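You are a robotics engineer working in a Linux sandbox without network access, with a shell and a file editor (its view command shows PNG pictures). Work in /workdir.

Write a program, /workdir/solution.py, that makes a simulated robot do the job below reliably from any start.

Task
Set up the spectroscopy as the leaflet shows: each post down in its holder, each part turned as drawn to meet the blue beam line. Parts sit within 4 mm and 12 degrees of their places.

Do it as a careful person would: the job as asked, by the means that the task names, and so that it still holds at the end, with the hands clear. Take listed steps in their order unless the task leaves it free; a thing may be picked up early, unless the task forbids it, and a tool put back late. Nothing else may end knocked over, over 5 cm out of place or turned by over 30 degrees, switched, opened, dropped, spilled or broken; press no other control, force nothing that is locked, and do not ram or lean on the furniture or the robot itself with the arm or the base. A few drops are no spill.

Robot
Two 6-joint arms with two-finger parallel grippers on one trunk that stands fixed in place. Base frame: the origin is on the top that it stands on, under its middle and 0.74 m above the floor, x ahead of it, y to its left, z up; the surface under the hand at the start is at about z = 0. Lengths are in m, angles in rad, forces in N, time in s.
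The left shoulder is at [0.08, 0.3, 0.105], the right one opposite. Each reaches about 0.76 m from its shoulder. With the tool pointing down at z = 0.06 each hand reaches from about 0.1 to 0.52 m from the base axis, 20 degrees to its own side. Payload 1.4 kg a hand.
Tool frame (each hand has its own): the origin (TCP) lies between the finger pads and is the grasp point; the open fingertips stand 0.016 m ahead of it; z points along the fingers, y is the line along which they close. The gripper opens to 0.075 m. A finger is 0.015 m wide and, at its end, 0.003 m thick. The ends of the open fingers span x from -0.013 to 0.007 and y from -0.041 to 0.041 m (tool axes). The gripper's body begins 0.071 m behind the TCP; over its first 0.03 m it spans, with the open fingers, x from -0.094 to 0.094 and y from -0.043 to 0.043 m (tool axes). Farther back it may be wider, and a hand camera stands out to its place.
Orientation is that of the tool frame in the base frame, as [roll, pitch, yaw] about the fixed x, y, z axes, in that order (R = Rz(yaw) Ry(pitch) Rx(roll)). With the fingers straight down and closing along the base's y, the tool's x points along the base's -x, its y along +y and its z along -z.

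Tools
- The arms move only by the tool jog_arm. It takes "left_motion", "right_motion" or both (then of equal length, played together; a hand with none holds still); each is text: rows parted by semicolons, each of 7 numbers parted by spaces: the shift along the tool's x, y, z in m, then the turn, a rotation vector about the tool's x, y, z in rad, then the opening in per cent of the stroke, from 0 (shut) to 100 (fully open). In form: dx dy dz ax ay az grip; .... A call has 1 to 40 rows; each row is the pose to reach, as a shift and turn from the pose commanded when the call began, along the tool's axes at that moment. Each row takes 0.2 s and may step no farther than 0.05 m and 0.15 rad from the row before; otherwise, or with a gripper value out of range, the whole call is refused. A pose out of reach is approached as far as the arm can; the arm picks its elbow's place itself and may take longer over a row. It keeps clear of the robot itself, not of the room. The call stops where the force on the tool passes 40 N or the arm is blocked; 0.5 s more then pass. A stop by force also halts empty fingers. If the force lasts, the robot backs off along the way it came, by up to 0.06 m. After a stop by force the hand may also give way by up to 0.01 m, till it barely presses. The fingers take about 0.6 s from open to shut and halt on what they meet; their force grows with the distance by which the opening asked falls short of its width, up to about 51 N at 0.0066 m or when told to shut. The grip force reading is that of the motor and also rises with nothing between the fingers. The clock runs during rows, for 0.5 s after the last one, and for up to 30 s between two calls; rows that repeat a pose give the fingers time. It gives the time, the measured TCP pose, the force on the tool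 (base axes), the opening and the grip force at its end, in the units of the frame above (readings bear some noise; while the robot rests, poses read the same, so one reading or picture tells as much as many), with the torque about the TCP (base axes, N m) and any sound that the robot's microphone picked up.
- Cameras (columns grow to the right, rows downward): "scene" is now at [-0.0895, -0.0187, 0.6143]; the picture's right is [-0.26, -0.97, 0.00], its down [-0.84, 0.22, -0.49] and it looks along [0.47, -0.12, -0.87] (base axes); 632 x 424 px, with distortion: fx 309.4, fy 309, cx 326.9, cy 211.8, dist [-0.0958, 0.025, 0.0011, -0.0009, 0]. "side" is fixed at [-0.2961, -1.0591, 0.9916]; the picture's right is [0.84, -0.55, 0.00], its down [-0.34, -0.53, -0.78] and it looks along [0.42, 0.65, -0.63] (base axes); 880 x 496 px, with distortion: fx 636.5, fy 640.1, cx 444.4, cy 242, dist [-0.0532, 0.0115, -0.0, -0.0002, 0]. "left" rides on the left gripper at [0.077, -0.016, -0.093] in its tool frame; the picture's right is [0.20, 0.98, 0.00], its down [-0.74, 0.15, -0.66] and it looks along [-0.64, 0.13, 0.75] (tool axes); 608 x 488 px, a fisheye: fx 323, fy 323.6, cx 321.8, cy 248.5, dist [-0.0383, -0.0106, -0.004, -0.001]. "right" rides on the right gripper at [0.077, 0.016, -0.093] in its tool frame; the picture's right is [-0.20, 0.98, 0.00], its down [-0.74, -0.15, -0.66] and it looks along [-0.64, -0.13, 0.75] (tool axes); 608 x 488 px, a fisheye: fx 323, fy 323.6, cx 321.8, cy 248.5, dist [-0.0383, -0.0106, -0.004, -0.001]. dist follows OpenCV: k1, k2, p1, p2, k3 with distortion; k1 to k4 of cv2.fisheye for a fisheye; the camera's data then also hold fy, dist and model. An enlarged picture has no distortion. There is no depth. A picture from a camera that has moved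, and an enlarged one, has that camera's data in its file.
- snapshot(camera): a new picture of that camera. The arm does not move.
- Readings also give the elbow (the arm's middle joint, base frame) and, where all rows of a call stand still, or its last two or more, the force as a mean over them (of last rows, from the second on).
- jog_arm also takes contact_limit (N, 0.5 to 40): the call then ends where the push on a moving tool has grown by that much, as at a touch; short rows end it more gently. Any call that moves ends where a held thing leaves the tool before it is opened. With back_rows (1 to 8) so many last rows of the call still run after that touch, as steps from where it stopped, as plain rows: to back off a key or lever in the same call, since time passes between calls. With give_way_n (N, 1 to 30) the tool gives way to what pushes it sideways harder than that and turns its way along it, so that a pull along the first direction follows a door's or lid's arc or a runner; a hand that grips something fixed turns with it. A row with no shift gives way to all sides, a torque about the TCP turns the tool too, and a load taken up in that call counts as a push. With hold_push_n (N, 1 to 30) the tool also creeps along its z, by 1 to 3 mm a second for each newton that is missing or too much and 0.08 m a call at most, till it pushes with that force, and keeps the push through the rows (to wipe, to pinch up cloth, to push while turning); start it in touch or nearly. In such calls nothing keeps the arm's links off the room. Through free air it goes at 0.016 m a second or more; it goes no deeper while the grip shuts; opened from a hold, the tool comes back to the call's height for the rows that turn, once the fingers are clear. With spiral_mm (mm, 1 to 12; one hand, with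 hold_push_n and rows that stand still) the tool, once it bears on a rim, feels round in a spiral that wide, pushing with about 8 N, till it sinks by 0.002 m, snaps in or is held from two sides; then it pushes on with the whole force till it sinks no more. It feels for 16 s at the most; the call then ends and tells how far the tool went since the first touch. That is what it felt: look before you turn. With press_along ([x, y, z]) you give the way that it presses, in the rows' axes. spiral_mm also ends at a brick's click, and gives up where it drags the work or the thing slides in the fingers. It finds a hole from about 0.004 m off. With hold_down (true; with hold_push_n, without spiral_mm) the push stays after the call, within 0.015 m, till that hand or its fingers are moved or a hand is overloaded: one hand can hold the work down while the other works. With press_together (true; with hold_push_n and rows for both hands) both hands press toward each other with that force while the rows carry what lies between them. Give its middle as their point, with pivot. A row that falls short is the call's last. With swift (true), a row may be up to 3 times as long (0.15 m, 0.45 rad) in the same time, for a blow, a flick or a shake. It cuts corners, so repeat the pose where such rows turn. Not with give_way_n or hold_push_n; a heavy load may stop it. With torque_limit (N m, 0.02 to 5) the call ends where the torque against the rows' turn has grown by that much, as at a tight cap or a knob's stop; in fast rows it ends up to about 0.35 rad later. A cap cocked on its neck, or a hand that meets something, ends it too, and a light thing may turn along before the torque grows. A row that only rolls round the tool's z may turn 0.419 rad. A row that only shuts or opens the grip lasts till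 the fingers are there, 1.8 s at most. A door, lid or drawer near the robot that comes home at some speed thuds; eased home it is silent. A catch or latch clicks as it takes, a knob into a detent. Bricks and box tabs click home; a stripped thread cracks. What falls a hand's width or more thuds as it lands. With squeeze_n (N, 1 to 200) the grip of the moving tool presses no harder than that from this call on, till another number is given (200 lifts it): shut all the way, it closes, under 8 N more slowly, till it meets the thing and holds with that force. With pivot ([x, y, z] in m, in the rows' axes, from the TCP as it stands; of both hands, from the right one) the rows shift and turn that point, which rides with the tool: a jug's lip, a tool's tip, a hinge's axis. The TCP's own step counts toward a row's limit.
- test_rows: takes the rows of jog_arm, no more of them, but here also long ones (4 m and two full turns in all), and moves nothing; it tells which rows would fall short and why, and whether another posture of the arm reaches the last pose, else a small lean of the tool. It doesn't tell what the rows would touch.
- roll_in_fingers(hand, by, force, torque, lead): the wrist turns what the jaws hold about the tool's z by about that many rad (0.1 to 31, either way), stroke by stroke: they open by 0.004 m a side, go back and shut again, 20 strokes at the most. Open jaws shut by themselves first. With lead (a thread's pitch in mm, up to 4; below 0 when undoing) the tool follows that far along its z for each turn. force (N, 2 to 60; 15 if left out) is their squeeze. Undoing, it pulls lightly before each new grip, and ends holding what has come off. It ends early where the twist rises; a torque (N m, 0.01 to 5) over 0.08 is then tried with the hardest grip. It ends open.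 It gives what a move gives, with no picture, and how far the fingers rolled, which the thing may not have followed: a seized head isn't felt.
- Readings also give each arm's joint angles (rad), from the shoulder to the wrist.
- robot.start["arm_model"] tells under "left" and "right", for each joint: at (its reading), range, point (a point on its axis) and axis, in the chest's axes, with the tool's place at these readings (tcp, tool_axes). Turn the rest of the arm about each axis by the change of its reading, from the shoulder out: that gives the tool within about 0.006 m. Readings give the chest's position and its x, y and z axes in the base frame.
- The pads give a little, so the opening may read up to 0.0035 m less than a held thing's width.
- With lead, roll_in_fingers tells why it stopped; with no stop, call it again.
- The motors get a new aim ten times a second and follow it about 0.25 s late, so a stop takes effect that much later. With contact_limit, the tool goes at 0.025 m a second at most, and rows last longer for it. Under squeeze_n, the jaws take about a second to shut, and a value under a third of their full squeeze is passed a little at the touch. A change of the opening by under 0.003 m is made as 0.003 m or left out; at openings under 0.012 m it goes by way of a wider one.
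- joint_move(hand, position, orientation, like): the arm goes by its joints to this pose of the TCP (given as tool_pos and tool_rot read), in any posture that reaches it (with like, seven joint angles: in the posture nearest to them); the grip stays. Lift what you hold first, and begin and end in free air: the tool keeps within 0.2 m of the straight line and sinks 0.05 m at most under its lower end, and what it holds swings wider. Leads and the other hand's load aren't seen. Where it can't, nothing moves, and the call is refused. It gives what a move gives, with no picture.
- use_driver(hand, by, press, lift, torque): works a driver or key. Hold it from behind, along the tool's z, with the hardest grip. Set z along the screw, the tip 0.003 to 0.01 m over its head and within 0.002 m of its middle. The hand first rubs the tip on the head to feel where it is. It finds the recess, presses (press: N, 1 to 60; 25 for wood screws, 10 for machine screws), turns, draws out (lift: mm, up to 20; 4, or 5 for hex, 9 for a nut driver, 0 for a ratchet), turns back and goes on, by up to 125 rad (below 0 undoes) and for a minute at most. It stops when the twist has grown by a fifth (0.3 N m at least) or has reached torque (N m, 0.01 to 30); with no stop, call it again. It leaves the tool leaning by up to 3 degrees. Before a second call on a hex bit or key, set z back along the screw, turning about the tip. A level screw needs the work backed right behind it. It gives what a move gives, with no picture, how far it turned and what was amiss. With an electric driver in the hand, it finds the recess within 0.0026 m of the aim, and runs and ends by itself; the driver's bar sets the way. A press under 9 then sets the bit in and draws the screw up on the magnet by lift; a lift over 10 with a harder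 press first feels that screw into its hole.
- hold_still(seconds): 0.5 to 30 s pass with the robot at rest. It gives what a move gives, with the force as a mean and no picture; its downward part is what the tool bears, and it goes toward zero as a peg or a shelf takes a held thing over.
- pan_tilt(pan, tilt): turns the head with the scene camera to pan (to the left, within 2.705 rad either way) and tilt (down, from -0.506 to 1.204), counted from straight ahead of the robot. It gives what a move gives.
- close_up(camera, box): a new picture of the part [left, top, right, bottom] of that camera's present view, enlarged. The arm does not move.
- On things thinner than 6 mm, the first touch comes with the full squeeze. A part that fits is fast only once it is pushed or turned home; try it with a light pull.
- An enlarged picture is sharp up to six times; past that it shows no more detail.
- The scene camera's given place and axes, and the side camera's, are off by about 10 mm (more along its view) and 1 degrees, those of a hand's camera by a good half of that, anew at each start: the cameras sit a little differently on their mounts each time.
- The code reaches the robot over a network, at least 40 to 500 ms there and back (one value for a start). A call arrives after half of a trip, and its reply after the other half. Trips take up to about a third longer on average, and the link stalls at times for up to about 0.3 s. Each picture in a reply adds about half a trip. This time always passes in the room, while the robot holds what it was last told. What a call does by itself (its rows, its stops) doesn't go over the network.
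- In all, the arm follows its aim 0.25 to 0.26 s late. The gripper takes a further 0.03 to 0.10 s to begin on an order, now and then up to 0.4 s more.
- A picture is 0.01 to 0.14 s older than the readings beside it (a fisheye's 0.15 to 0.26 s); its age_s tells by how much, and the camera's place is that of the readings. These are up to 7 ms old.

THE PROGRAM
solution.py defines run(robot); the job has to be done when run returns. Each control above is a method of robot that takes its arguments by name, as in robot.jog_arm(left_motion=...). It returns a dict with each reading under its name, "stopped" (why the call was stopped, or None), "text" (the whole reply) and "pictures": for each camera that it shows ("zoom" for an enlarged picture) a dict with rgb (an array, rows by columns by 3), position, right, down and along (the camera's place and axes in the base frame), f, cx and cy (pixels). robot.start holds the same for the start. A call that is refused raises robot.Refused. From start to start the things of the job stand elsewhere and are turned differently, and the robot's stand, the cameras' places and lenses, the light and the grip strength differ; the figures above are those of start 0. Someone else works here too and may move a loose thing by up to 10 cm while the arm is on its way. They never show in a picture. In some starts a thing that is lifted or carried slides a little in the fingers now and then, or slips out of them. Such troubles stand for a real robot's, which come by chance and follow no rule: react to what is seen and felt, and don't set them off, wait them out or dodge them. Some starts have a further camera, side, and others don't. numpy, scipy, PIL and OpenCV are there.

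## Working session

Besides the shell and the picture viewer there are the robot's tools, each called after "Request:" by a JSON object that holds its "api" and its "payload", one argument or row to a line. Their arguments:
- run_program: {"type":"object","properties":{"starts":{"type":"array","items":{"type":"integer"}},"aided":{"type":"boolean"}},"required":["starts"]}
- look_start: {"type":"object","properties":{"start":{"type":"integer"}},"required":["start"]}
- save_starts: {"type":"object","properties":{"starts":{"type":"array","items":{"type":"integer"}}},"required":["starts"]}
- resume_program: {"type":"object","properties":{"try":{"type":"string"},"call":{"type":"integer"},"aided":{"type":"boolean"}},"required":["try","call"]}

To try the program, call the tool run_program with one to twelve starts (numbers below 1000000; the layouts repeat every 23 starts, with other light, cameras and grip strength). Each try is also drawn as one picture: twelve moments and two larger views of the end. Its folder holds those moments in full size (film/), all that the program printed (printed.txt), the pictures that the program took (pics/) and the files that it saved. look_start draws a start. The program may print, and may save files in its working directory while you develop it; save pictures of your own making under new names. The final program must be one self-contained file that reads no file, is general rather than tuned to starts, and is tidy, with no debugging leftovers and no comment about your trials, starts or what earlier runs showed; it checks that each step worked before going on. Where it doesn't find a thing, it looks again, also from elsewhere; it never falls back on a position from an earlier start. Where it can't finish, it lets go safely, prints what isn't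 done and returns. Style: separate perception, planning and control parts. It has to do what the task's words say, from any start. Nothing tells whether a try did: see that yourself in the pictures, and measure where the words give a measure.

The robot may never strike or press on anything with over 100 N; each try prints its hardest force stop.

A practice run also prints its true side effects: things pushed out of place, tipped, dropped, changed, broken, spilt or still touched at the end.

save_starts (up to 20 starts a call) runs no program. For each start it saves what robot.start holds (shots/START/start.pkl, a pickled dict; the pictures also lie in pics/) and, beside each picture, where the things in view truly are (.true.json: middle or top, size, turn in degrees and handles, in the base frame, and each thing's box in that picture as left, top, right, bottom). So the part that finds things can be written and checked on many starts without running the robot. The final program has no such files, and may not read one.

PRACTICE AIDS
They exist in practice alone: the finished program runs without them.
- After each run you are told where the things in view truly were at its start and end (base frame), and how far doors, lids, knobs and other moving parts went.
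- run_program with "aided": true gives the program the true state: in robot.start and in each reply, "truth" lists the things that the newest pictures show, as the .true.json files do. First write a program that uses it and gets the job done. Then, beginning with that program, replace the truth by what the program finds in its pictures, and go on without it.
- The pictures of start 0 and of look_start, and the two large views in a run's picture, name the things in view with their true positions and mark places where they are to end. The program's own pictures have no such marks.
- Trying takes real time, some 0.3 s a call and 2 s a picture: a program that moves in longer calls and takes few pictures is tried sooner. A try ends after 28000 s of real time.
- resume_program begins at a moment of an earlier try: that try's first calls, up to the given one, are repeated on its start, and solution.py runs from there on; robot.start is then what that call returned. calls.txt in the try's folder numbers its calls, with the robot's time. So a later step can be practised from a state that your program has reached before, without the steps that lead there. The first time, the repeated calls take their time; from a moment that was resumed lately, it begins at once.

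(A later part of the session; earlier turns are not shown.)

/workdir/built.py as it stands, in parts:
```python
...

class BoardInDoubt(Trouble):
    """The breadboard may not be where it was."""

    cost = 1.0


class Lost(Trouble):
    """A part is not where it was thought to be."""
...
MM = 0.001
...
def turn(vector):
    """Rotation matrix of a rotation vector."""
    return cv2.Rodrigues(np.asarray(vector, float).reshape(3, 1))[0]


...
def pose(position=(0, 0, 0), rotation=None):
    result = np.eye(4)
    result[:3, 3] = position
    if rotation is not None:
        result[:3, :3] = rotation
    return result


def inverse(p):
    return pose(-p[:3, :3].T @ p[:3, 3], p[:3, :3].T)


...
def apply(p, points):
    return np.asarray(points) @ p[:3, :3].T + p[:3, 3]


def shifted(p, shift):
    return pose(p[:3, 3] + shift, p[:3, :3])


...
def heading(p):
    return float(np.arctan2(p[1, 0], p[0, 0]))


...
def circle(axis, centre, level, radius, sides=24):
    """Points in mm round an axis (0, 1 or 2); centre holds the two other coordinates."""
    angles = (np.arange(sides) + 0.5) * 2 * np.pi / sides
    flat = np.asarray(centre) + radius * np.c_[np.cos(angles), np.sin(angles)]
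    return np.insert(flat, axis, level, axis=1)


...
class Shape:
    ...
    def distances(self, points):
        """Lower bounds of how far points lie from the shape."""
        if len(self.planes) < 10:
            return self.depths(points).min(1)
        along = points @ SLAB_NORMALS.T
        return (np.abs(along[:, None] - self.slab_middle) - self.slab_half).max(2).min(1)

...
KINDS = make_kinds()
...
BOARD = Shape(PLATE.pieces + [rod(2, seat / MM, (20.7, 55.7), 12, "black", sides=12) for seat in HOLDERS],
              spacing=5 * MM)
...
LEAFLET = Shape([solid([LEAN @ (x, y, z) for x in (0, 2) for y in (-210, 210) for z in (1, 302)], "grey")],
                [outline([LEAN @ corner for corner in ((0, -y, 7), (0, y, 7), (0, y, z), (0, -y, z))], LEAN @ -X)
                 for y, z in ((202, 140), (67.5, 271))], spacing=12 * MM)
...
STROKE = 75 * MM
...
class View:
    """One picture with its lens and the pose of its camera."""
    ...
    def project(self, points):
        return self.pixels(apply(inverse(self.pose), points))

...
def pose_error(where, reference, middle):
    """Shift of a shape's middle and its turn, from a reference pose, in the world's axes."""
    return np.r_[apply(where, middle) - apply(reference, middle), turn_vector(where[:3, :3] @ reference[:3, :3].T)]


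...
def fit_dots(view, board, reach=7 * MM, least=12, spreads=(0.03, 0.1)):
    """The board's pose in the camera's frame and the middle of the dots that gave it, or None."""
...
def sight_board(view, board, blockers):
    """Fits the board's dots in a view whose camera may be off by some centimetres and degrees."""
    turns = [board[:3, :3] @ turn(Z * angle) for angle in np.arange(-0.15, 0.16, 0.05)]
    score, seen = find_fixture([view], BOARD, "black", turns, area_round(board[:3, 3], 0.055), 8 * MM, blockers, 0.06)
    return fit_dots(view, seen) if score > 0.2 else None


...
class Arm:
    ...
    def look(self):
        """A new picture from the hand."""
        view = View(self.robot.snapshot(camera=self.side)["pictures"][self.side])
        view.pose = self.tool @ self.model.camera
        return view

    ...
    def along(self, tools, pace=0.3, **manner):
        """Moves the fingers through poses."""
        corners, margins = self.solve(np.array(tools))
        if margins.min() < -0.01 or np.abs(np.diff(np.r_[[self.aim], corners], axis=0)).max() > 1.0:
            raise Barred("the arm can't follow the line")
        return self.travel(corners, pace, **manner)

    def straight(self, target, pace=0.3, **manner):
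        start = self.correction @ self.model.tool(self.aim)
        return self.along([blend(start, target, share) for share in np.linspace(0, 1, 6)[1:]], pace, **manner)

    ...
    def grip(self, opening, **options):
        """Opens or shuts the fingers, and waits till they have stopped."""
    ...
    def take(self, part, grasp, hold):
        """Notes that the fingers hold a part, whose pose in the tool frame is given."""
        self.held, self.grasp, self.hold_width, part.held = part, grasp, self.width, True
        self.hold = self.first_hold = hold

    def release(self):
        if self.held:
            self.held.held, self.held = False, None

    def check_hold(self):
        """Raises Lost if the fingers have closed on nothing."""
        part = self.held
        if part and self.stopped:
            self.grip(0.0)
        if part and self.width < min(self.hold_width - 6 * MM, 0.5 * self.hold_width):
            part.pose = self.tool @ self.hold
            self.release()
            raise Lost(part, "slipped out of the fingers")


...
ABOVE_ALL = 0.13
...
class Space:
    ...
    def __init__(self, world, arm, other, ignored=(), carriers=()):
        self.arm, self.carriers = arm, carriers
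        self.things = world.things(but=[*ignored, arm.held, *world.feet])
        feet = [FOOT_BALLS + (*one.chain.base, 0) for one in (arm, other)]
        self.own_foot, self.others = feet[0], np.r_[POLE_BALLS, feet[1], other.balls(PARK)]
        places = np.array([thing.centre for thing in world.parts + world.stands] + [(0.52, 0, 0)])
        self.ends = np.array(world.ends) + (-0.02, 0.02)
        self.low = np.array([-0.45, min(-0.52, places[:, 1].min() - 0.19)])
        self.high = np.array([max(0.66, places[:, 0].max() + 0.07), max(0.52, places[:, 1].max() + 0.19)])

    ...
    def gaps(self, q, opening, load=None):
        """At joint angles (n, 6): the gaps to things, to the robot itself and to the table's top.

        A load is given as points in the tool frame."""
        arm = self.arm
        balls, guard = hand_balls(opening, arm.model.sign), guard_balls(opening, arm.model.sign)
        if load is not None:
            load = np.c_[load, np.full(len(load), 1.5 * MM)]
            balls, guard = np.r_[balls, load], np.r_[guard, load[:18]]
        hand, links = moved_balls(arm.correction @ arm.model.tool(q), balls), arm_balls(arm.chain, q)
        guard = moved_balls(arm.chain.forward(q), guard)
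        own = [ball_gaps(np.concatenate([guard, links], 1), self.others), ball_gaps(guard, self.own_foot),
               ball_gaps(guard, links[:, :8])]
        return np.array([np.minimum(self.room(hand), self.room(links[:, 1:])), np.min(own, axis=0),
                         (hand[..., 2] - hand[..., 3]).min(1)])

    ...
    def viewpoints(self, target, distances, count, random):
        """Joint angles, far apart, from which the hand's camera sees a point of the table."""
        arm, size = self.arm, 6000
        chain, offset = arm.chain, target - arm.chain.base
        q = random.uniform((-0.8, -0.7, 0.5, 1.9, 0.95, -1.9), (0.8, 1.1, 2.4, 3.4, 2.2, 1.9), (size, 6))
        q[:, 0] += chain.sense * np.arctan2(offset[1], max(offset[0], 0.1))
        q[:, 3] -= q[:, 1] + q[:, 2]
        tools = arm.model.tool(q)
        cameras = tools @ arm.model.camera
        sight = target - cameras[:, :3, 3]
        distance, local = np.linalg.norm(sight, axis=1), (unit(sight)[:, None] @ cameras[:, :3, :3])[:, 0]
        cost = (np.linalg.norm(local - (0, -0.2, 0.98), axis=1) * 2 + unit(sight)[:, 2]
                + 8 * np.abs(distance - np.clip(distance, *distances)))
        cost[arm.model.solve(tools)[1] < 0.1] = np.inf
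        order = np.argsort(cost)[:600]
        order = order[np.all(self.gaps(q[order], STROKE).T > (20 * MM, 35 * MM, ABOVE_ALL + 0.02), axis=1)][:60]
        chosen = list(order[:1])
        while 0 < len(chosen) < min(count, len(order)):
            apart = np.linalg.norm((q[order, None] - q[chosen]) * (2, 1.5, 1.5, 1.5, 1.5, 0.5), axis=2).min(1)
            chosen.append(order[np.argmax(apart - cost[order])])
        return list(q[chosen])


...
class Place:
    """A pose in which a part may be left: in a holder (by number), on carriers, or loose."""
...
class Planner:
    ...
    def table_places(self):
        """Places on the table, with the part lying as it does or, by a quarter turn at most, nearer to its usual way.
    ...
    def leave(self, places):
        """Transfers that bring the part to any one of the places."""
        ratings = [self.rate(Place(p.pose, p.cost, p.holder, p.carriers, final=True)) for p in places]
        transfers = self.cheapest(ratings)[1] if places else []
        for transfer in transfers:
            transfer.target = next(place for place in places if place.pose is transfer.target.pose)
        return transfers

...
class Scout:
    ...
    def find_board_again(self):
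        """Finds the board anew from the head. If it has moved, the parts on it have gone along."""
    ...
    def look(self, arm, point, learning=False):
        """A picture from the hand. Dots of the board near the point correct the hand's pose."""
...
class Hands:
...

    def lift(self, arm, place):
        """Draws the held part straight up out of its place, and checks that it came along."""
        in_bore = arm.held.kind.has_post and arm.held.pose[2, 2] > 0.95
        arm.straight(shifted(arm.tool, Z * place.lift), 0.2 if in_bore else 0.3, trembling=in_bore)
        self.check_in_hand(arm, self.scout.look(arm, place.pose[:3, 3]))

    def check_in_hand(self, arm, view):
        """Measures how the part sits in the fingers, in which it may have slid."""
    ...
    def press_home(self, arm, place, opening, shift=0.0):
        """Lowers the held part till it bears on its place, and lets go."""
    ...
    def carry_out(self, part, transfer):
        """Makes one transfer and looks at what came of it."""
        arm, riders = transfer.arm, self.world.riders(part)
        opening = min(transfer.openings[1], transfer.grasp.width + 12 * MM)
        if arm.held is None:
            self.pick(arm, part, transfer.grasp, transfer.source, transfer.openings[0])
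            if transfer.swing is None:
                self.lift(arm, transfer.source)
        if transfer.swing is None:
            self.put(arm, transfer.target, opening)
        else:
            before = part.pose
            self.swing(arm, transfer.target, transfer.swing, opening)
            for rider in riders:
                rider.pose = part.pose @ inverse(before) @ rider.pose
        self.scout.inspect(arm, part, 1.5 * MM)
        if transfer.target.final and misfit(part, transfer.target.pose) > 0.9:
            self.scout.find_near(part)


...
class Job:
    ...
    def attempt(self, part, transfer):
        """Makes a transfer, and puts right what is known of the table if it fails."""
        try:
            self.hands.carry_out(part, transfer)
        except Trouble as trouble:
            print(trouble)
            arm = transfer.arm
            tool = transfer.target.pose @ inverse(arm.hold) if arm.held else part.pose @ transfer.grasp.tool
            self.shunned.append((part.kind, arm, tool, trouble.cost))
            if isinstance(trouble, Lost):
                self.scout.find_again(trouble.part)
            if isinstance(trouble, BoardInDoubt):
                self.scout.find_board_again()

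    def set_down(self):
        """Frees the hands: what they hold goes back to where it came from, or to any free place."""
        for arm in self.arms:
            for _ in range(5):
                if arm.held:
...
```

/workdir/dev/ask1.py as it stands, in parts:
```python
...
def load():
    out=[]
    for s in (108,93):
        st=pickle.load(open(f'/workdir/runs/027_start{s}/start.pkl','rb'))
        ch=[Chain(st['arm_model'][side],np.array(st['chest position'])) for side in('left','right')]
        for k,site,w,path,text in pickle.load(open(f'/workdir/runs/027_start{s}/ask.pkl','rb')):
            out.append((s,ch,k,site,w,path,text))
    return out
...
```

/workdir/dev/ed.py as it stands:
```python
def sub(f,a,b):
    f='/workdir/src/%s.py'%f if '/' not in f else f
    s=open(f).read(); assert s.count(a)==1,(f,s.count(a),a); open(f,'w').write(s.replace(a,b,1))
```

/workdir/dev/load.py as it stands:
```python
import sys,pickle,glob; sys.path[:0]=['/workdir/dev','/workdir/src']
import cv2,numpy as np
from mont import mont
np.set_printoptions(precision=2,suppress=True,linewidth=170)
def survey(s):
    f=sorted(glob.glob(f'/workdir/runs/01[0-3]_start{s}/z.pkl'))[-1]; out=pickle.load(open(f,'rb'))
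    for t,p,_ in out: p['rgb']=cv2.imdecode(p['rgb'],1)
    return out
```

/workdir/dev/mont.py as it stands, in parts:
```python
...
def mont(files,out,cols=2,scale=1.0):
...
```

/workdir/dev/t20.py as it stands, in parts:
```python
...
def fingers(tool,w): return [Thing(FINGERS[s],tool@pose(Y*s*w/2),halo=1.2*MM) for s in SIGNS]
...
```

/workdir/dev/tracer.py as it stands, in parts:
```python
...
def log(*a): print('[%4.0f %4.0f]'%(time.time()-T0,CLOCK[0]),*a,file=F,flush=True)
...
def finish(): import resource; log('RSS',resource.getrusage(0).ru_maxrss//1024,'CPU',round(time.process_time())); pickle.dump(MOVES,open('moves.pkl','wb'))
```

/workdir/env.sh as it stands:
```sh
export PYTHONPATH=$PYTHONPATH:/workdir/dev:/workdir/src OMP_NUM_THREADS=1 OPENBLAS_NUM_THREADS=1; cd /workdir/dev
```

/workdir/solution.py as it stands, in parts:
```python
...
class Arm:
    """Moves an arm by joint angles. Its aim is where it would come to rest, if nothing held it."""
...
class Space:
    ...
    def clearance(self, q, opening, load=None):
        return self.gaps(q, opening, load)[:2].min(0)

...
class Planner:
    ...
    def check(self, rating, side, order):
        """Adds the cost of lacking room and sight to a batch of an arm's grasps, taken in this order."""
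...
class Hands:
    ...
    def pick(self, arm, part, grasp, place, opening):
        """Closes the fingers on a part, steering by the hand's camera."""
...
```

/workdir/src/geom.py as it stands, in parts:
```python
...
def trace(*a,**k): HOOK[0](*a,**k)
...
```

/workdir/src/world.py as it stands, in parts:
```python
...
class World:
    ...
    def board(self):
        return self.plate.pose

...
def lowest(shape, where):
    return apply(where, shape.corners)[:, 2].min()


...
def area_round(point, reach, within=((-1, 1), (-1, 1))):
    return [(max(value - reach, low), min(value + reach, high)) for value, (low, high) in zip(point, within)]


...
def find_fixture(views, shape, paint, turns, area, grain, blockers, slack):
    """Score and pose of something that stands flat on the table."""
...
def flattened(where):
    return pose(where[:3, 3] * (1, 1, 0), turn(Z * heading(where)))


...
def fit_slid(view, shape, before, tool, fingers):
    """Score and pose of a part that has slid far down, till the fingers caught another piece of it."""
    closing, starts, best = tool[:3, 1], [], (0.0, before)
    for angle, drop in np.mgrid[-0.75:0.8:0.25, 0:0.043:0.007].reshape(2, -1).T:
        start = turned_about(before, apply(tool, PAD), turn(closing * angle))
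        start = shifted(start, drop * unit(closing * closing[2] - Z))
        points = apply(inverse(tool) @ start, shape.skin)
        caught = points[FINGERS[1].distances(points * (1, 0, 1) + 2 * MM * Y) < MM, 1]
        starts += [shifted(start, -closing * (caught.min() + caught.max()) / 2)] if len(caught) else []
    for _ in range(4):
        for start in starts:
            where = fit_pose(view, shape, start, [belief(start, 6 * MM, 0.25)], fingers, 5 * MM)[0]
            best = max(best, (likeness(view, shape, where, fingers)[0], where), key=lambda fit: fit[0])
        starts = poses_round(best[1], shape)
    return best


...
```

```bash
cd /workdir; . ./env.sh; cat > t21.py <<'E'
from vw import *
import json
from PIL import Image
def pic(run,n,cam='right'):
    b=f'/workdir/runs/{run}/pics/{n:03d}_{cam}'; d=json.load(open(b+'.json')); d['rgb']=np.array(Image.open(b+'.png').convert('RGB')); return View(d)
run='037_start180'; cam,hold=pickle.load(open('/tmp/h180.pkl','rb')); board=pose((.265,-.086,0),turn(Z*np.radians(-89))); sh=KINDS['mirror'].shape
turns=[turn(Z*a) for a in np.arange(-.3,.31,.05)]; L={}
for n in (6,350):
    v=pic(run,n,'scene'); f=sight_board(v,board,[]); v.pose=board@inverse(f[0])
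    s,w=find_fixture([v],LEAFLET,None,turns,((.47,.7),(-.55,.55)),9*MM,[],2*MM); L[n]=flattened(w); print(n,'%.2f'%s,w[:3,3]*1e3,np.degrees(heading(w)))
ims=[]
for n in (146,150,163,167,172):
    v=pic(run,n); tool=v.pose@inverse(cam)
    s,seen=find_fixture([v],BOARD,'black',[board[:3,:3]@turn(Z*a) for a in np.arange(-.15,.16,.05)],area_round(board[:3,3],.07),8*MM,[],.06)
    f=fit_dots(v,seen) if seen is not None else None
    if f: v.pose=board@inverse(f[0])
    tool=v.pose@inverse(cam); m=tool@hold; pts=apply(m,sh.corners)
    print(n,bool(f),'tool',tool[:3,3]*1e3,'post end',m[:3,3]*1e3,'gap to old/new leaflet',[round(LEAFLET.distances(apply(inverse(L[k]),pts)).min()*1e3) for k in L])
    im=v.rgb[...,::-1].copy()
    for k,c in zip(L,((0,255,0),(255,0,255))):
        for p in v.project(apply(L[k],LEAFLET.edge)): cv2.circle(im,tuple(np.clip(p,-1e4,1e4).round().astype(int).tolist()),2,c,-1)
    ims.append(im)
mont(ims,'/workdir/pics/a.png',3)
E
python t21.py
```

```text
6 0.48 [465.01 -18.07   0.66] 2.6564451282220336
350 0.49 [471.87 135.79   0.57] 3.636928888490494
146 True tool [ 222.11 -287.62  188.45] post end [ 236.23 -293.36   91.51] gap to old/new leaflet [251, 270]
150 False tool [ 112.07 -451.48  192.46] post end [ 115.59 -499.2   106.78] gap to old/new leaflet [373, 394]
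163 False tool [ 476.01 -484.57  190.29] post end [ 499.76 -542.64  114.82] gap to old/new leaflet [232, 385]
167 True tool [ 499.16 -132.93  178.2 ] post end [ 561.59 -166.49  110.32] gap to old/new leaflet [2, 34]
172 True tool [ 369.93 -193.58  234.79] post end [ 424.02 -127.15  186.92] gap to old/new leaflet [125, 141]
```

View /workdir/pics/a.png

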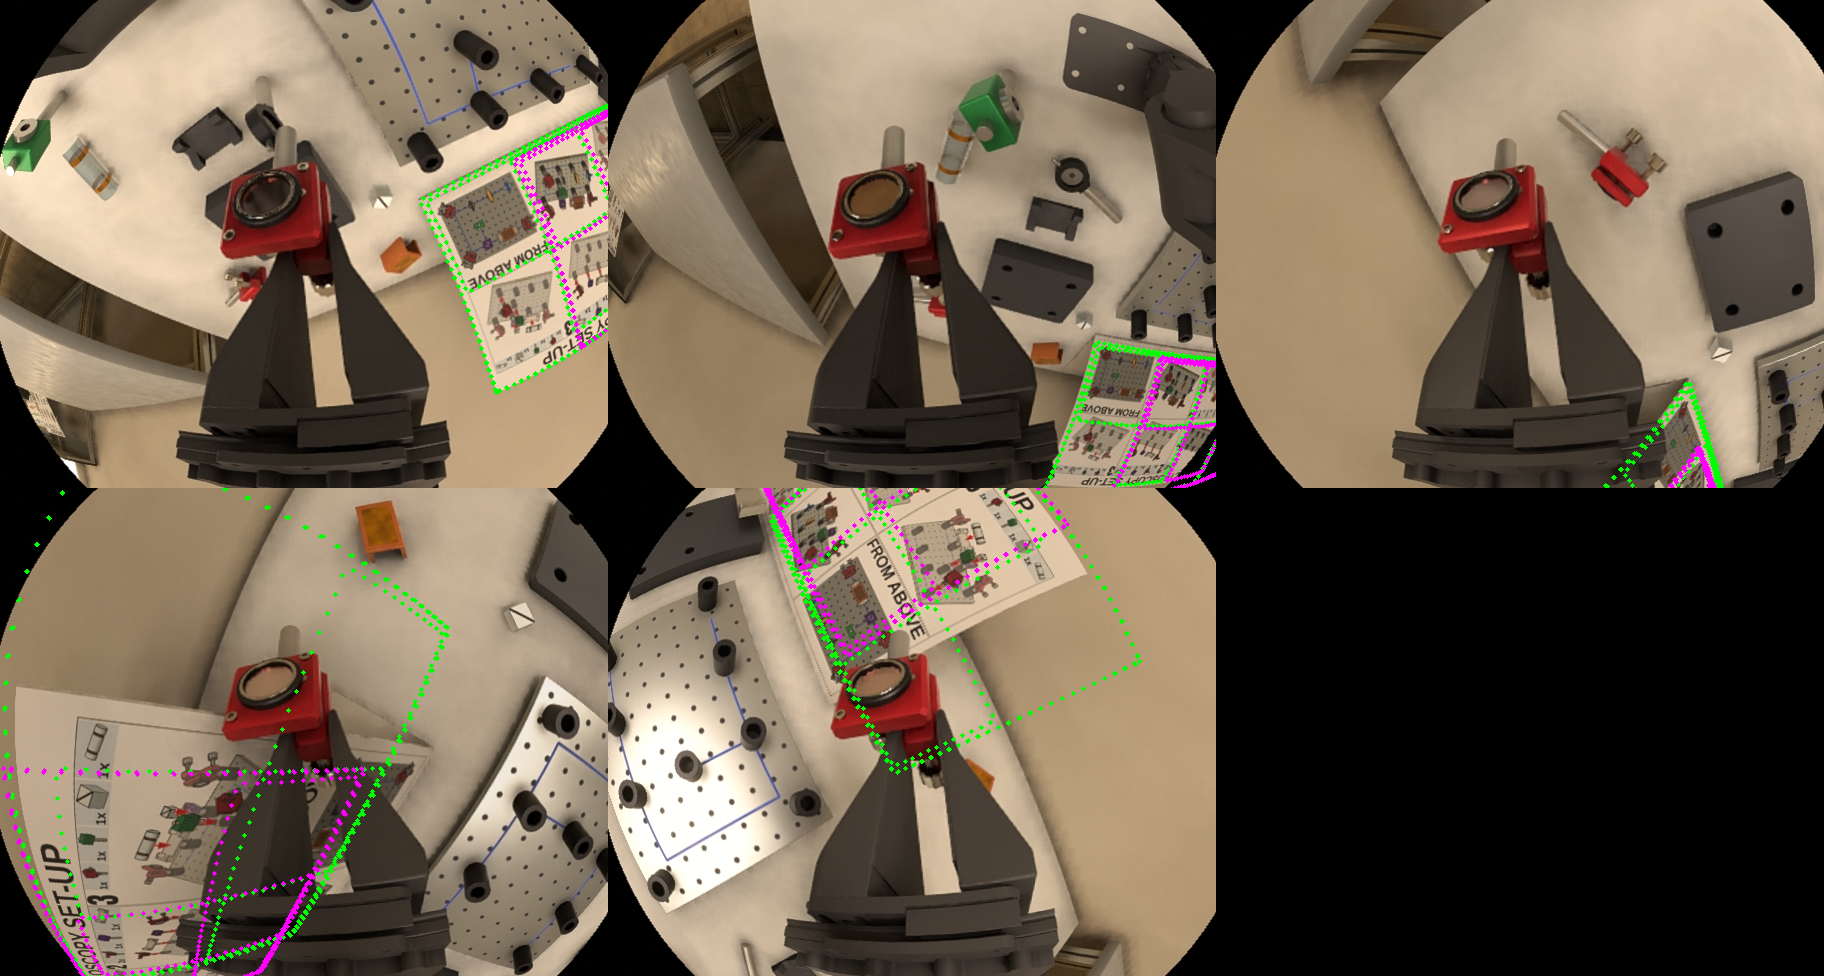

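```bash
cd /workdir; . ./env.sh; python - <<'E'
from ed import sub
sub('geom','''class BoardInDoubt(Trouble):''','''class Slid(Changed):
    """A part has slid far in the fingers. How it hangs now may or may not have been made out."""

    def __init__(self, part, made_out):
        super().__init__(f"the {part.kind.name} slid in the fingers")
        self.made_out = made_out


class BoardInDoubt(Trouble):''')
sub('world','''    """Score and pose of a part that has slid far down, till the fingers caught another piece of it."""
    closing, starts, best = tool[:3, 1], [], (0.0, before)
''','''    """Score and pose of a part that has slid down till the fingers caught it again. Unseen, it counts as hanging low."""
    closing, starts, best = tool[:3, 1], [], (0.15, shifted(before, -25 * MM * Z))
''')
sub('arm','''        """Raises Lost if the fingers have closed on nothing."""
        part = self.held
        if part and self.stopped:
            self.grip(0.0)
        if part and self.width < min(self.hold_width - 6 * MM, 0.5 * self.hold_width):
            part.pose = self.tool @ self.hold
            self.release()
            raise Lost(part, "slipped out of the fingers")''','''        """Raises Lost if the fingers have closed on nothing, and Slid if they have caught the part anew."""
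        part = self.held
        if part is None:
            return
        upset = abs(self.width - self.hold_width) > 5 * MM or "left the tool" in (self.stopped or "")
        if upset or self.stopped:
            self.grip(0.0)
        if self.width < MM:
            part.pose = self.tool @ self.hold
            self.release()
            raise Lost(part, "slipped out of the fingers")
        if upset:
            score, part.pose = fit_slid(self.look(), part.shape, self.tool @ self.hold, self.tool, self.fingers())
            trace('slid', score, self.width, pose_error(inverse(self.tool) @ part.pose, self.hold, part.shape.middle) * 1e3)
            self.take(part, self.grasp, inverse(self.tool) @ part.pose)
            raise Slid(part, score > 0.3)''')
sub('hands','''    def lift(self, arm, place):
        """Draws the held part straight up out of its place, and checks that it came along."""
        in_bore = arm.held.kind.has_post and arm.held.pose[2, 2] > 0.95
        arm.straight(shifted(arm.tool, Z * place.lift), 0.2 if in_bore else 0.3, trembling=in_bore)
        self.check_in_hand(arm, self.scout.look(arm, place.pose[:3, 3]))
''','''    def lift(self, arm, place, opening):
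        """Draws the held part straight up out of its place, and checks that it came along. If not, it goes back."""
        part = arm.held
        in_bore, level = part.kind.has_post and part.pose[2, 2] > 0.95, lowest(part.shape, part.pose)
        arm.straight(shifted(arm.tool, Z * place.lift), 0.2 if in_bore else 0.3, trembling=in_bore)
        try:
            self.check_in_hand(arm, self.scout.look(arm, place.pose[:3, 3]))
        except Slid:
            rise = lowest(part.shape, part.pose) - level
            if rise < place.lift - 10 * MM:
                self.press_home(arm, Place(shifted(part.pose, -Z * rise)), opening)
            raise
''')
sub('hands','''                self.lift(arm, transfer.source)''','''                self.lift(arm, transfer.source, transfer.openings[0])''')
sub('job','''            if isinstance(trouble, BoardInDoubt):
                self.scout.find_board_again()
''','''            if isinstance(trouble, BoardInDoubt):
                self.scout.find_board_again()
            if isinstance(trouble, Slid) and part.held and not trouble.made_out:
                planner = self.planner(part)
                for laying_down in planner.leave(planner.table_places())[:1]:
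                    self.attempt(part, laying_down)
''')
sub('space','''        self.arm, self.carriers = arm, carriers
''','''        self.arm, self.carriers = arm, carriers
        self.load = None if arm.held is None else apply(arm.hold, arm.held.shape.hull_points)
''')
sub('space','''        arm = self.arm
        load = None if arm.held is None else apply(arm.hold, arm.held.shape.hull_points)
''','''        arm, load = self.arm, self.load
''')
sub('space','''        order = order[np.all(self.gaps(q[order], STROKE).T > (20 * MM, 35 * MM, ABOVE_ALL + 0.02), axis=1)][:60]
''','''        gaps = self.gaps(q[order], STROKE, self.load)
        order = order[np.all(gaps.T > (20 * MM, 35 * MM, ABOVE_ALL + 0.02), axis=1)][:60]
''')
E
cat ../src/goals.py; grep -n "clearance(" ../src/*.py; grep -h "left the tool" ../runs/035_start176/log.txt | cut -c1-500; grep -c "left the tool" ../runs/03*/log.txt | grep -v ":0"; grep -c "PRINT.*slipped" ../runs/03*/log.txt | grep -v ":0"
```

```text
from plan import *
#--
# ======================================================================
# Planning, part 3: what the leaflet asks for
# ======================================================================

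def nearest_twin(part, wanted):
    """Among the poses that look the same as a part's, the one nearest to a wanted pose."""
    where = min((part.pose @ twin for twin in part.kind.symmetries), key=lambda p: gap(p, wanted)[1])
    if part.kind.name == "cell":
        roll = turn_vector(inverse(where) @ wanted)[0]
        where = where @ turned_about(np.eye(4), part.shape.middle, turn(X * roll))
    return where


def misfit(part, goal):
    """How far a part is from a goal, as a share of what is aimed at, which is well inside the task's limits."""
    error = pose_error(nearest_twin(part, goal), goal, part.shape.middle)
    return max(np.linalg.norm(error[:2]) / (3 * MM), error[2] / (3 * MM), -error[2] / (6 * MM),
               np.linalg.norm(error[3:]) / 0.1)


def goals_of(world, name):
    """The places that meet a step of the leaflet; none, while the part that bears them is not set up."""
    kind, seat, degrees = STEPS[name]
    if kind.has_post:
        number = int(np.argmin(np.linalg.norm(HOLDERS - np.array(seat) * MM, axis=1)))
        return [Place(in_holder(world, number, np.radians(degrees)) @ twin, holder=number, final=True)
                for twin in kind.symmetries]
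    carriers = [part_of(world, other, 2.0) for other in seat[1:]]
    if not all(carriers):
        return []
    period = 2 * np.pi / carriers[0].kind.fold
    drawn = heading(world.board) + np.radians(degrees) - heading(carriers[0].pose)
    where = carriers[0].pose @ pose(Z * seat[0] * MM, turn(Z * period * round(drawn / period)))
    where[2, 3] = HOLDER_FLOOR + seat[0] * MM
    return [Place(where @ twin, carriers=carriers, final=True) for twin in kind.symmetries]


def part_of(world, name, tolerance):
    """The part that meets a step of the leaflet, or None."""
    return next((part for goal in goals_of(world, name)[:1] for part in world.parts
                 if part.kind is STEPS[name][0] and not part.held and misfit(part, goal.pose) < tolerance), None)
../src/hands.py:34:        return options[np.argmax(ramp(space.clearance(options, arm.opening), -0.02, 0.025) * 3 + merits)]
../src/hands.py:41:            free = np.flatnonzero(np.min([space.clearance(options, width) for width in widths], axis=0) > 8 * MM)
../src/space.py:65:    def clearance(self, q, opening, load=None):
[ 809  733]    mv r 18 d 100.8 err [ -0.3 -84.   52.3] [-0.7 -0.7 12. ] F [ 0.7 -2.5 -0.1] w 0.0  !! stopped in row 4 (right hand): the held thing left the tool; the commanded pose is now the measured one | ['stopped in row 4 (right hand): the held thing left the tool; the commanded pose is now the measured one'] 
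../runs/030_start140/log.txt:1
../runs/031_start142/log.txt:1
../runs/031_start159/log.txt:2
../runs/032_start141/log.txt:2
../runs/032_start150/log.txt:2
../runs/033_start150/log.txt:2
../runs/035_start176/log.txt:1
../runs/035_start177/log.txt:1
../runs/030_start140/log.txt:1
../runs/031_start142/log.txt:1
../runs/031_start159/log.txt:2
../runs/032_start141/log.txt:2
../runs/032_start150/log.txt:2
../runs/033_start150/log.txt:2
../runs/035_start176/log.txt:1
../runs/035_start177/log.txt:1
```

```bash
cd /workdir; . ./env.sh; python - <<'E'
from ed import sub
sub('space','''    def clearance(self, q, opening, load=None):
        return self.gaps(q, opening, load)[:2].min(0)''','''    def clearance(self, q, opening):
        return self.gaps(q, opening)[:2].min(0)''')
E
cat > wrapper_inject.py <<'E'
import os; os.environ['OMP_NUM_THREADS']=os.environ['OPENBLAS_NUM_THREADS']='1'
import sys; sys.path[:0]=['/workdir/dev','/workdir/src']
import tracer, job, builtins, arm as A
def inject():
    st=dict(part=None,picks=0,checks=0,blind=False); check,fit,pick=A.Arm.check_hold,A.fit_slid,job.Hands.pick
    def picking(self,*a): pick(self,*a); st['picks']+=1; st['checks']=0
    def checking(self):
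        if self.held:
            st['checks']+=1; n=st['picks']
            if n%2 and st['checks']==(1 if n%6==5 else 2):
                st['blind']=n%8==3; self.stopped='the held thing left the tool'; tracer.log('INJECT',n,st['blind'])
        check(self)
    def fitting(*a):
        s,w=fit(*a); blind,st['blind']=st['blind'],False
        return (0.15,A.shifted(a[2],-A.Z*0.012)) if blind else (s,w)
    A.Arm.check_hold,A.fit_slid,job.Hands.pick=checking,fitting,picking
def run(robot):
    if os.getcwd()[-3:] in ('184','185'): inject()
    job.print=lambda *a:(builtins.print(*a),tracer.log('PRINT',*a))
    tracer.pickle.dump({k:v for k,v in robot.start.items() if k!='pictures'},open('start.pkl','wb'))
    try: job.run(robot)
    finally: tracer.finish()
E
cp wrapper_inject.py ../solution.py; python -c "import job"; cd ..; rm -rf src_bak15; cp -r src src_bak15
```

```text
(no output)
```

Request:
{"api": "run_program", "payload": {
  "starts": [180,83,173,175,184,185]
}}

```text
start 180: the program ran to its end; ended at 1322 s after 748 calls; force stops 0; side effects: none; picture: runs/038_start180/film.png
truly, at the start (base frame, m): spectroscopy breadboard middle [0.265, -0.086, 0.028], turned -89.0 degrees; cell cradle middle [0.405, 0.185, 0.04], turned -90.0 degrees; red mirror middle [0.519, 0.277, 0.022], turned 108.0 degrees; cube table middle [0.125, 0.115, 0.035], turned -164.0 degrees; red mirror middle [0.456, -0.518, 0.022], turned -114.0 degrees; green detector middle [0.094, -0.443, 0.053], turned -146.0 degrees; blue collimator middle [0.139, 0.201, 0.046], turned 105.0 degrees; gold waveplate middle [0.238, 0.315, 0.048], turned 52.0 degrees; black iris middle [0.226, -0.302, 0.051], turned 7.0 degrees; red mirror middle [0.4,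 -0.409, 0.053], turned -90.0 degrees; polarising cube middle [0.422, -0.27, 0.01], turned 51.0 degrees; vapour cell middle [0.173, -0.485, 0.013], turned 166.0 degrees; heater jacket middle [0.567, -0.288, 0.016], turned 124.0 degrees; optics stand middle [0.358, -0.368, 0.013], turned -90.0 degrees; optics stand middle [0.325, 0.185, 0.013], turned -90.0 degrees; cell rest middle [0.24, -0.375, 0.007], turned -90.0 degrees
truly, at the end (base frame, m): spectroscopy breadboard middle [0.265, -0.086, 0.028], turned -89.0 degrees; cell cradle middle [0.337, -0.043, 0.061], turned -89.0 degrees; red mirror middle [0.176, -0.213, 0.074], turned 136.0 degrees; cube table middle [0.338, -0.127, 0.061], turned -89.0 degrees; red mirror middle [0.359, -0.209, 0.074], turned -135.0 degrees; green detector middle [0.269, -0.128, 0.078], turned 91.0 degrees; blue collimator middle [0.191, 0.032, 0.072], turned 1.0 degrees; gold waveplate middle [0.193, -0.049, 0.074], turned 1.0 degrees; black iris middle [0.194, -0.125, 0.076], turned 1.0 degrees; red mirror middle [0.335, 0.048, 0.074], turned 1.0 degrees; polarising cube middle [0.338, -0.127, 0.101], turned 91.0 degrees; vapour cell middle [0.337, -0.042, 0.102], turned -89.0 degrees; heater jacket middle [0.337, -0.043, 0.103], turned 91.0 degrees; optics stand middle [0.357, -0.368, 0.013], turned -90.0 degrees
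the mirror slipped out of the fingers
there is no free path
the jacket lies differently than planned for
All parts are set up.

start 83: the program ran to its end; ended at 1939 s after 898 calls; force stops 0; side effects: none; picture: runs/038_start83/film.png
truly, at the start (base frame, m): spectroscopy breadboard middle [0.243, 0.077, 0.028], turned -91.0 degrees; cell cradle middle [0.214, 0.324, 0.036], turned -160.0 degrees; red mirror middle [0.592, 0.344, 0.022], turned -11.0 degrees; cube table middle [0.38, 0.488, 0.035], turned 96.0 degrees; red mirror middle [0.198, -0.253, 0.022], turned -30.0 degrees; green detector middle [0.324, -0.436, 0.053], turned 8.0 degrees; blue collimator middle [0.268, 0.459, 0.046], turned -103.0 degrees; gold waveplate middle [0.406, 0.158, 0.048], turned 106.0 degrees; black iris middle [0.433, -0.352, 0.051], turned 161.0 degrees; red mirror middle [0.54, -0.246, 0.026], turned 64.0 degrees; polarising cube middle [0.416, -0.066, 0.01], turned -3.0 degrees; vapour cell middle [0.434, 0.042, 0.013], turned 85.0 degrees; heater jacket middle [0.207, -0.131, 0.016], turned 150.0 degrees; optics stand middle [0.375, 0.335, 0.013], turned -90.0 degrees; optics stand middle [0.408, -0.217, 0.013], turned -90.0 degrees; cell rest middle [0.29, -0.225, 0.007], turned -90.0 degrees
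truly, at the end (base frame, m): spectroscopy breadboard middle [0.243, 0.077, 0.028], turned -91.0 degrees; cell cradle middle [0.315, 0.118, 0.061], turned 90.0 degrees; red mirror middle [0.149, -0.047, 0.074], turned 133.0 degrees; cube table middle [0.314, 0.034, 0.061], turned 0.0 degrees; red mirror middle [0.333, -0.049, 0.074], turned -136.0 degrees; green detector middle [0.244, 0.035, 0.078], turned 89.0 degrees; blue collimator middle [0.172, 0.197, 0.072], turned -1.0 degrees; gold waveplate middle [0.171, 0.116, 0.074], turned 180.0 degrees; black iris middle [0.17, 0.04, 0.076], turned 180.0 degrees; red mirror middle [0.317, 0.209, 0.074], turned -1.0 degrees; polarising cube middle [0.314, 0.034, 0.101], turned -90.0 degrees; vapour cell middle [0.315, 0.118, 0.101], turned 91.0 degrees; heater jacket middle [0.315, 0.118, 0.103], turned 91.0 degrees; optics stand middle [0.375, 0.335, 0.013], turned -90.0 degrees
the mirror lies differently than planned for
the cube did not go in
All parts are set up.

start 173: the program ran to its end; ended at 1634 s after 911 calls; force stops 0; side effects: none; picture: runs/038_start173/film.png
truly, at the start (base frame, m): spectroscopy breadboard middle [0.33, -0.04, 0.028], turned -90.0 degrees; cell cradle middle [0.513, 0.311, 0.036], turned 105.0 degrees; red mirror middle [0.095, 0.111, 0.022], turned 160.0 degrees; cube table middle [0.254, 0.366, 0.035], turned 159.0 degrees; red mirror middle [0.48, -0.178, 0.026], turned 159.0 degrees; green detector middle [0.198, -0.468, 0.053], turned 169.0 degrees; blue collimator middle [0.269, 0.166, 0.046], turned -37.0 degrees; gold waveplate middle [0.171, 0.217, 0.048], turned 15.0 degrees; black iris middle [0.501, -0.314, 0.051], turned 90.0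 degrees; red mirror middle [0.458, -0.454, 0.022], turned 154.0 degrees; polarising cube middle [0.596, -0.337, 0.01], turned 106.0 degrees; vapour cell middle [0.113, -0.128, 0.013], turned 47.0 degrees; heater jacket middle [0.334, -0.462, 0.016], turned 128.0 degrees; optics stand middle [0.375, 0.235, 0.013], turned -90.0 degrees; cell rest middle [0.29, -0.325, 0.007], turned -90.0 degrees; optics stand middle [0.408, -0.317, 0.013], turned -90.0 degrees
truly, at the end (base frame, m): spectroscopy breadboard middle [0.33, -0.04, 0.028], turned -90.0 degrees; cell cradle middle [0.402, 0.002, 0.061], turned 91.0 degrees; red mirror middle [0.402, 0.093, 0.074], turned -1.0 degrees; cube table middle [0.402, -0.082, 0.061], turned 89.0 degrees; red mirror middle [0.238, -0.165, 0.074], turned 135.0 degrees; green detector middle [0.332, -0.082, 0.078], turned 90.0 degrees; blue collimator middle [0.258, 0.079, 0.072], turned 0.0 degrees; gold waveplate middle [0.258, -0.002, 0.074], turned 0.0 degrees; black iris middle [0.258, -0.078, 0.076], turned 180.0 degrees; red mirror middle [0.422, -0.165, 0.074], turned -135.0 degrees; polarising cube middle [0.402, -0.082, 0.101], turned 89.0 degrees; vapour cell middle [0.402, 0.002, 0.103], turned 90.0 degrees; heater jacket middle [0.402, 0.002, 0.104], turned -89.0 degrees; optics stand middle [0.375, 0.235, 0.013], turned -90.0 degrees; cell rest middle [0.29, -0.325, 0.007], turned -90.0 degrees; optics stand middle [0.408, -0.317, 0.013], turned -90.0 degrees
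the hand was held up on its way to the mirror
the cube is not where it was
All parts are set up.

start 175: the program ran to its end; ended at 1384 s after 830 calls; force stops 0; side effects: none; picture: runs/038_start175/film.png
truly, at the start (base frame, m): spectroscopy breadboard middle [0.243, 0.077, 0.028], turned -91.0 degrees; cell cradle middle [0.214, 0.324, 0.036], turned -160.0 degrees; red mirror middle [0.592, 0.344, 0.022], turned -11.0 degrees; cube table middle [0.38, 0.488, 0.035], turned 96.0 degrees; red mirror middle [0.198, -0.253, 0.022], turned -30.0 degrees; green detector middle [0.324, -0.436, 0.053], turned 8.0 degrees; blue collimator middle [0.268, 0.459, 0.046], turned -103.0 degrees; gold waveplate middle [0.406, 0.158, 0.048], turned 106.0 degrees; black iris middle [0.433, -0.352, 0.051], turned 161.0 degrees; red mirror middle [0.54, -0.246, 0.026], turned 64.0 degrees; polarising cube middle [0.416, -0.066, 0.01], turned -3.0 degrees; vapour cell middle [0.434, 0.042, 0.013], turned 85.0 degrees; heater jacket middle [0.207, -0.131, 0.016], turned 150.0 degrees; optics stand middle [0.375, 0.335, 0.013], turned -90.0 degrees; optics stand middle [0.408, -0.217, 0.013], turned -90.0 degrees; cell rest middle [0.29, -0.225, 0.007], turned -90.0 degrees
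truly, at the end (base frame, m): spectroscopy breadboard middle [0.243, 0.077, 0.028], turned -91.0 degrees; cell cradle middle [0.315, 0.118, 0.061], turned 88.0 degrees; red mirror middle [0.149, -0.047, 0.074], turned 134.0 degrees; cube table middle [0.314, 0.034, 0.061], turned -1.0 degrees; red mirror middle [0.317, 0.209, 0.074], turned -1.0 degrees; green detector middle [0.245, 0.035, 0.078], turned 89.0 degrees; blue collimator middle [0.172, 0.197, 0.072], turned -1.0 degrees; gold waveplate middle [0.171, 0.116, 0.074], turned 179.0 degrees; black iris middle [0.17, 0.04, 0.076], turned 179.0 degrees; red mirror middle [0.333, -0.049, 0.074], turned -136.0 degrees; polarising cube middle [0.314, 0.034, 0.101], turned -92.0 degrees; vapour cell middle [0.316, 0.118, 0.102], turned 89.0 degrees; heater jacket middle [0.316, 0.118, 0.103], turned 89.0 degrees; optics stand middle [0.375, 0.335, 0.013], turned -90.0 degrees
the mirror slipped out of the fingers
the iris slid in the fingers
All parts are set up.

start 184: the program ran to its end; ended at 1723 s after 1034 calls; force stops 0; side effects: none; picture: runs/038_start184/film.png
truly, at the start (base frame, m): spectroscopy breadboard middle [0.283, -0.108, 0.028], turned 12.0 degrees; cell cradle middle [0.566, 0.136, 0.036], turned -91.0 degrees; red mirror middle [0.455, 0.279, 0.022], turned 169.0 degrees; cube table middle [0.213, 0.138, 0.035], turned 149.0 degrees; red mirror middle [0.361, -0.296, 0.022], turned -50.0 degrees; green detector middle [0.578, -0.434, 0.053], turned -3.0 degrees; blue collimator middle [0.329, 0.29, 0.046], turned -154.0 degrees; gold waveplate middle [0.081, 0.176, 0.048], turned -23.0 degrees; black iris middle [0.137, -0.319, 0.051], turned -92.0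 degrees; red mirror middle [0.153, -0.457, 0.022], turned 133.0 degrees; polarising cube middle [0.292, -0.527, 0.01], turned -100.0 degrees; vapour cell middle [0.356, -0.624, 0.013], turned -130.0 degrees; heater jacket middle [0.479, -0.548, 0.016], turned 121.0 degrees; optics stand middle [0.375, 0.135, 0.013], turned -90.0 degrees; cell rest middle [0.29, -0.425, 0.007], turned -90.0 degrees; optics stand middle [0.408, -0.417, 0.013], turned -90.0 degrees
truly, at the end (base frame, m): spectroscopy breadboard middle [0.283, -0.108, 0.028], turned 12.0 degrees; cell cradle middle [0.227, -0.046, 0.061], turned -169.0 degrees; red mirror middle [0.424, -0.173, 0.074], turned -123.0 degrees; cube table middle [0.309, -0.029, 0.061], turned 102.0 degrees; red mirror middle [0.138, -0.064, 0.074], turned 102.0 degrees; green detector middle [0.323, -0.097, 0.078], turned -168.0 degrees; blue collimator middle [0.181, -0.203, 0.072], turned 102.0 degrees; gold waveplate middle [0.26, -0.186, 0.074], turned -78.0 degrees; black iris middle [0.335, -0.171, 0.076], turned -78.0 degrees; red mirror middle [0.387, 0.008, 0.074], turned -34.0 degrees; polarising cube middle [0.309, -0.029, 0.101], turned 12.0 degrees; vapour cell middle [0.227, -0.045, 0.103], turned 12.0 degrees; heater jacket middle [0.227, -0.046, 0.104], turned -168.0 degrees
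the mirror slid in the fingers
the cube table slid in the fingers
the mirror slid in the fingers
the mirror slid in the fingers
the mirror slid in the fingers
the detector slid in the fingers
the cell slid in the fingers
the iris slid in the fingers
the collimator slid in the fingers
the collimator slid in the fingers
All parts are set up.

start 185: the program ran to its end; ended at 6914 s after 12204 calls; force stops 0; side effects: none; picture: runs/038_start185/film.png
truly, at the start (base frame, m): spectroscopy breadboard middle [0.303, 0.034, 0.028], turned 177.0 degrees; cell cradle middle [0.158, 0.448, 0.036], turned -17.0 degrees; red mirror middle [0.35, 0.203, 0.022], turned 142.0 degrees; cube table middle [0.536, 0.419, 0.035], turned 62.0 degrees; red mirror middle [0.449, -0.363, 0.022], turned -18.0 degrees; green detector middle [0.252, -0.123, 0.053], turned -144.0 degrees; blue collimator middle [0.208, 0.35, 0.046], turned 20.0 degrees; gold waveplate middle [0.558, 0.323, 0.048], turned -81.0 degrees; black iris middle [0.28, -0.295, 0.051], turned 28.0 degrees; red mirror middle [0.562, -0.204, 0.022], turned 152.0 degrees; polarising cube middle [0.156, -0.284, 0.01], turned 45.0 degrees; vapour cell middle [0.128, -0.198, 0.013], turned 163.0 degrees; heater jacket middle [0.347, -0.377, 0.016], turned -122.0 degrees; optics stand middle [0.375, 0.335, 0.013], turned -90.0 degrees; optics stand middle [0.423, -0.203, 0.013], turned -89.0 degrees; cell rest middle [0.29, -0.225, 0.007], turned -90.0 degrees
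truly, at the end (base frame, m): spectroscopy breadboard middle [0.303, 0.034, 0.028], turned 177.0 degrees; cell cradle middle [0.341, -0.04, 0.061], turned -3.0 degrees; red mirror middle [0.173, -0.051, 0.074], turned 131.0 degrees; cube table middle [0.257, -0.035, 0.061], turned 86.0 degrees; red mirror middle [0.432, -0.045, 0.074], turned -92.0 degrees; green detector middle [0.261, 0.034, 0.078], turned -3.0 degrees; blue collimator middle [0.208, 0.35, 0.046], turned 20.0 degrees; gold waveplate middle [0.558, 0.323, 0.048], turned -81.0 degrees; black iris middle [0.28, -0.295, 0.051], turned 28.0 degrees; red mirror middle [0.562, -0.204, 0.022], turned 152.0 degrees; polarising cube middle [0.116, -0.306, 0.01], turned -158.0 degrees; vapour cell middle [0.128, -0.198, 0.013], turned 163.0 degrees; heater jacket middle [0.347, -0.377, 0.016], turned -122.0 degrees; cell rest middle [0.29, -0.225, 0.007], turned -90.0 degrees; optics stand middle [0.423, -0.203, 0.013], turned -89.0 degrees; optics stand middle [0.375, 0.335, 0.013], turned -90.0 degrees
no free path
there is no free path
there is no free path
there is no free path
there is no free path
there is no free path
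there is no free path
there is no free path
there is no free path
there is no free path
there is no free path
there is no free path
there is no free path
there is no free path
there is no free path
there is no free path
there is no free path
there is no free path
there is no free path
there is no free path
there is no free path
there is no free path
there is no free path
there is no free path
there is no free path
there is no free path
there is no free path
there is no free path
there is no free path
there is no free path
there is no free path
there is no free path
there is no free path
there is no free path
there is no free path
there is no free path
there is no free path
there is no free path
there is no free path
there is no free path
there is no free path
there is no free path
there is no free path
there is no free path
there is no free path
there is no free path
there is no free path
there is no free path
there is no free path
there is no free path
there is no free path
there is no free path
there is no free path
there is no free path
there is no free path
there is no free path
there is no free path
there is no free path
there is no free path
there is no free path
there is no free path
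there is no free path
there is no free path
there is no free path
there is no free path
there is no free path
there is no free path
there is no free path
there is no free path
there is no free path
there is no free path
there is no free path
there is no free path
there is no free path
there is no free path
there is no free path
there is no free path
there is no free path
there is no free path
there is no free path
there is no free path
there is no free path
there is no free path
there is no free path
there is no free path
there is no free path
there is no free path
there is no free path
there is no free path
there is no free path
there is no free path
there is no free path
there is no free path
there is no free path
there is no free path
there is no free path
there is no free path
there is no free path
there is no free path
there is no free path
there is no free path
there is no free path
there is no free path
there is no free path
there is no free path
there is no free path
there is no free path
there is no free path
there is no free path
Could not go on: there is no free path
Not done: front mirror, cube, cell, iris, waveplate, collimator, jacket
```

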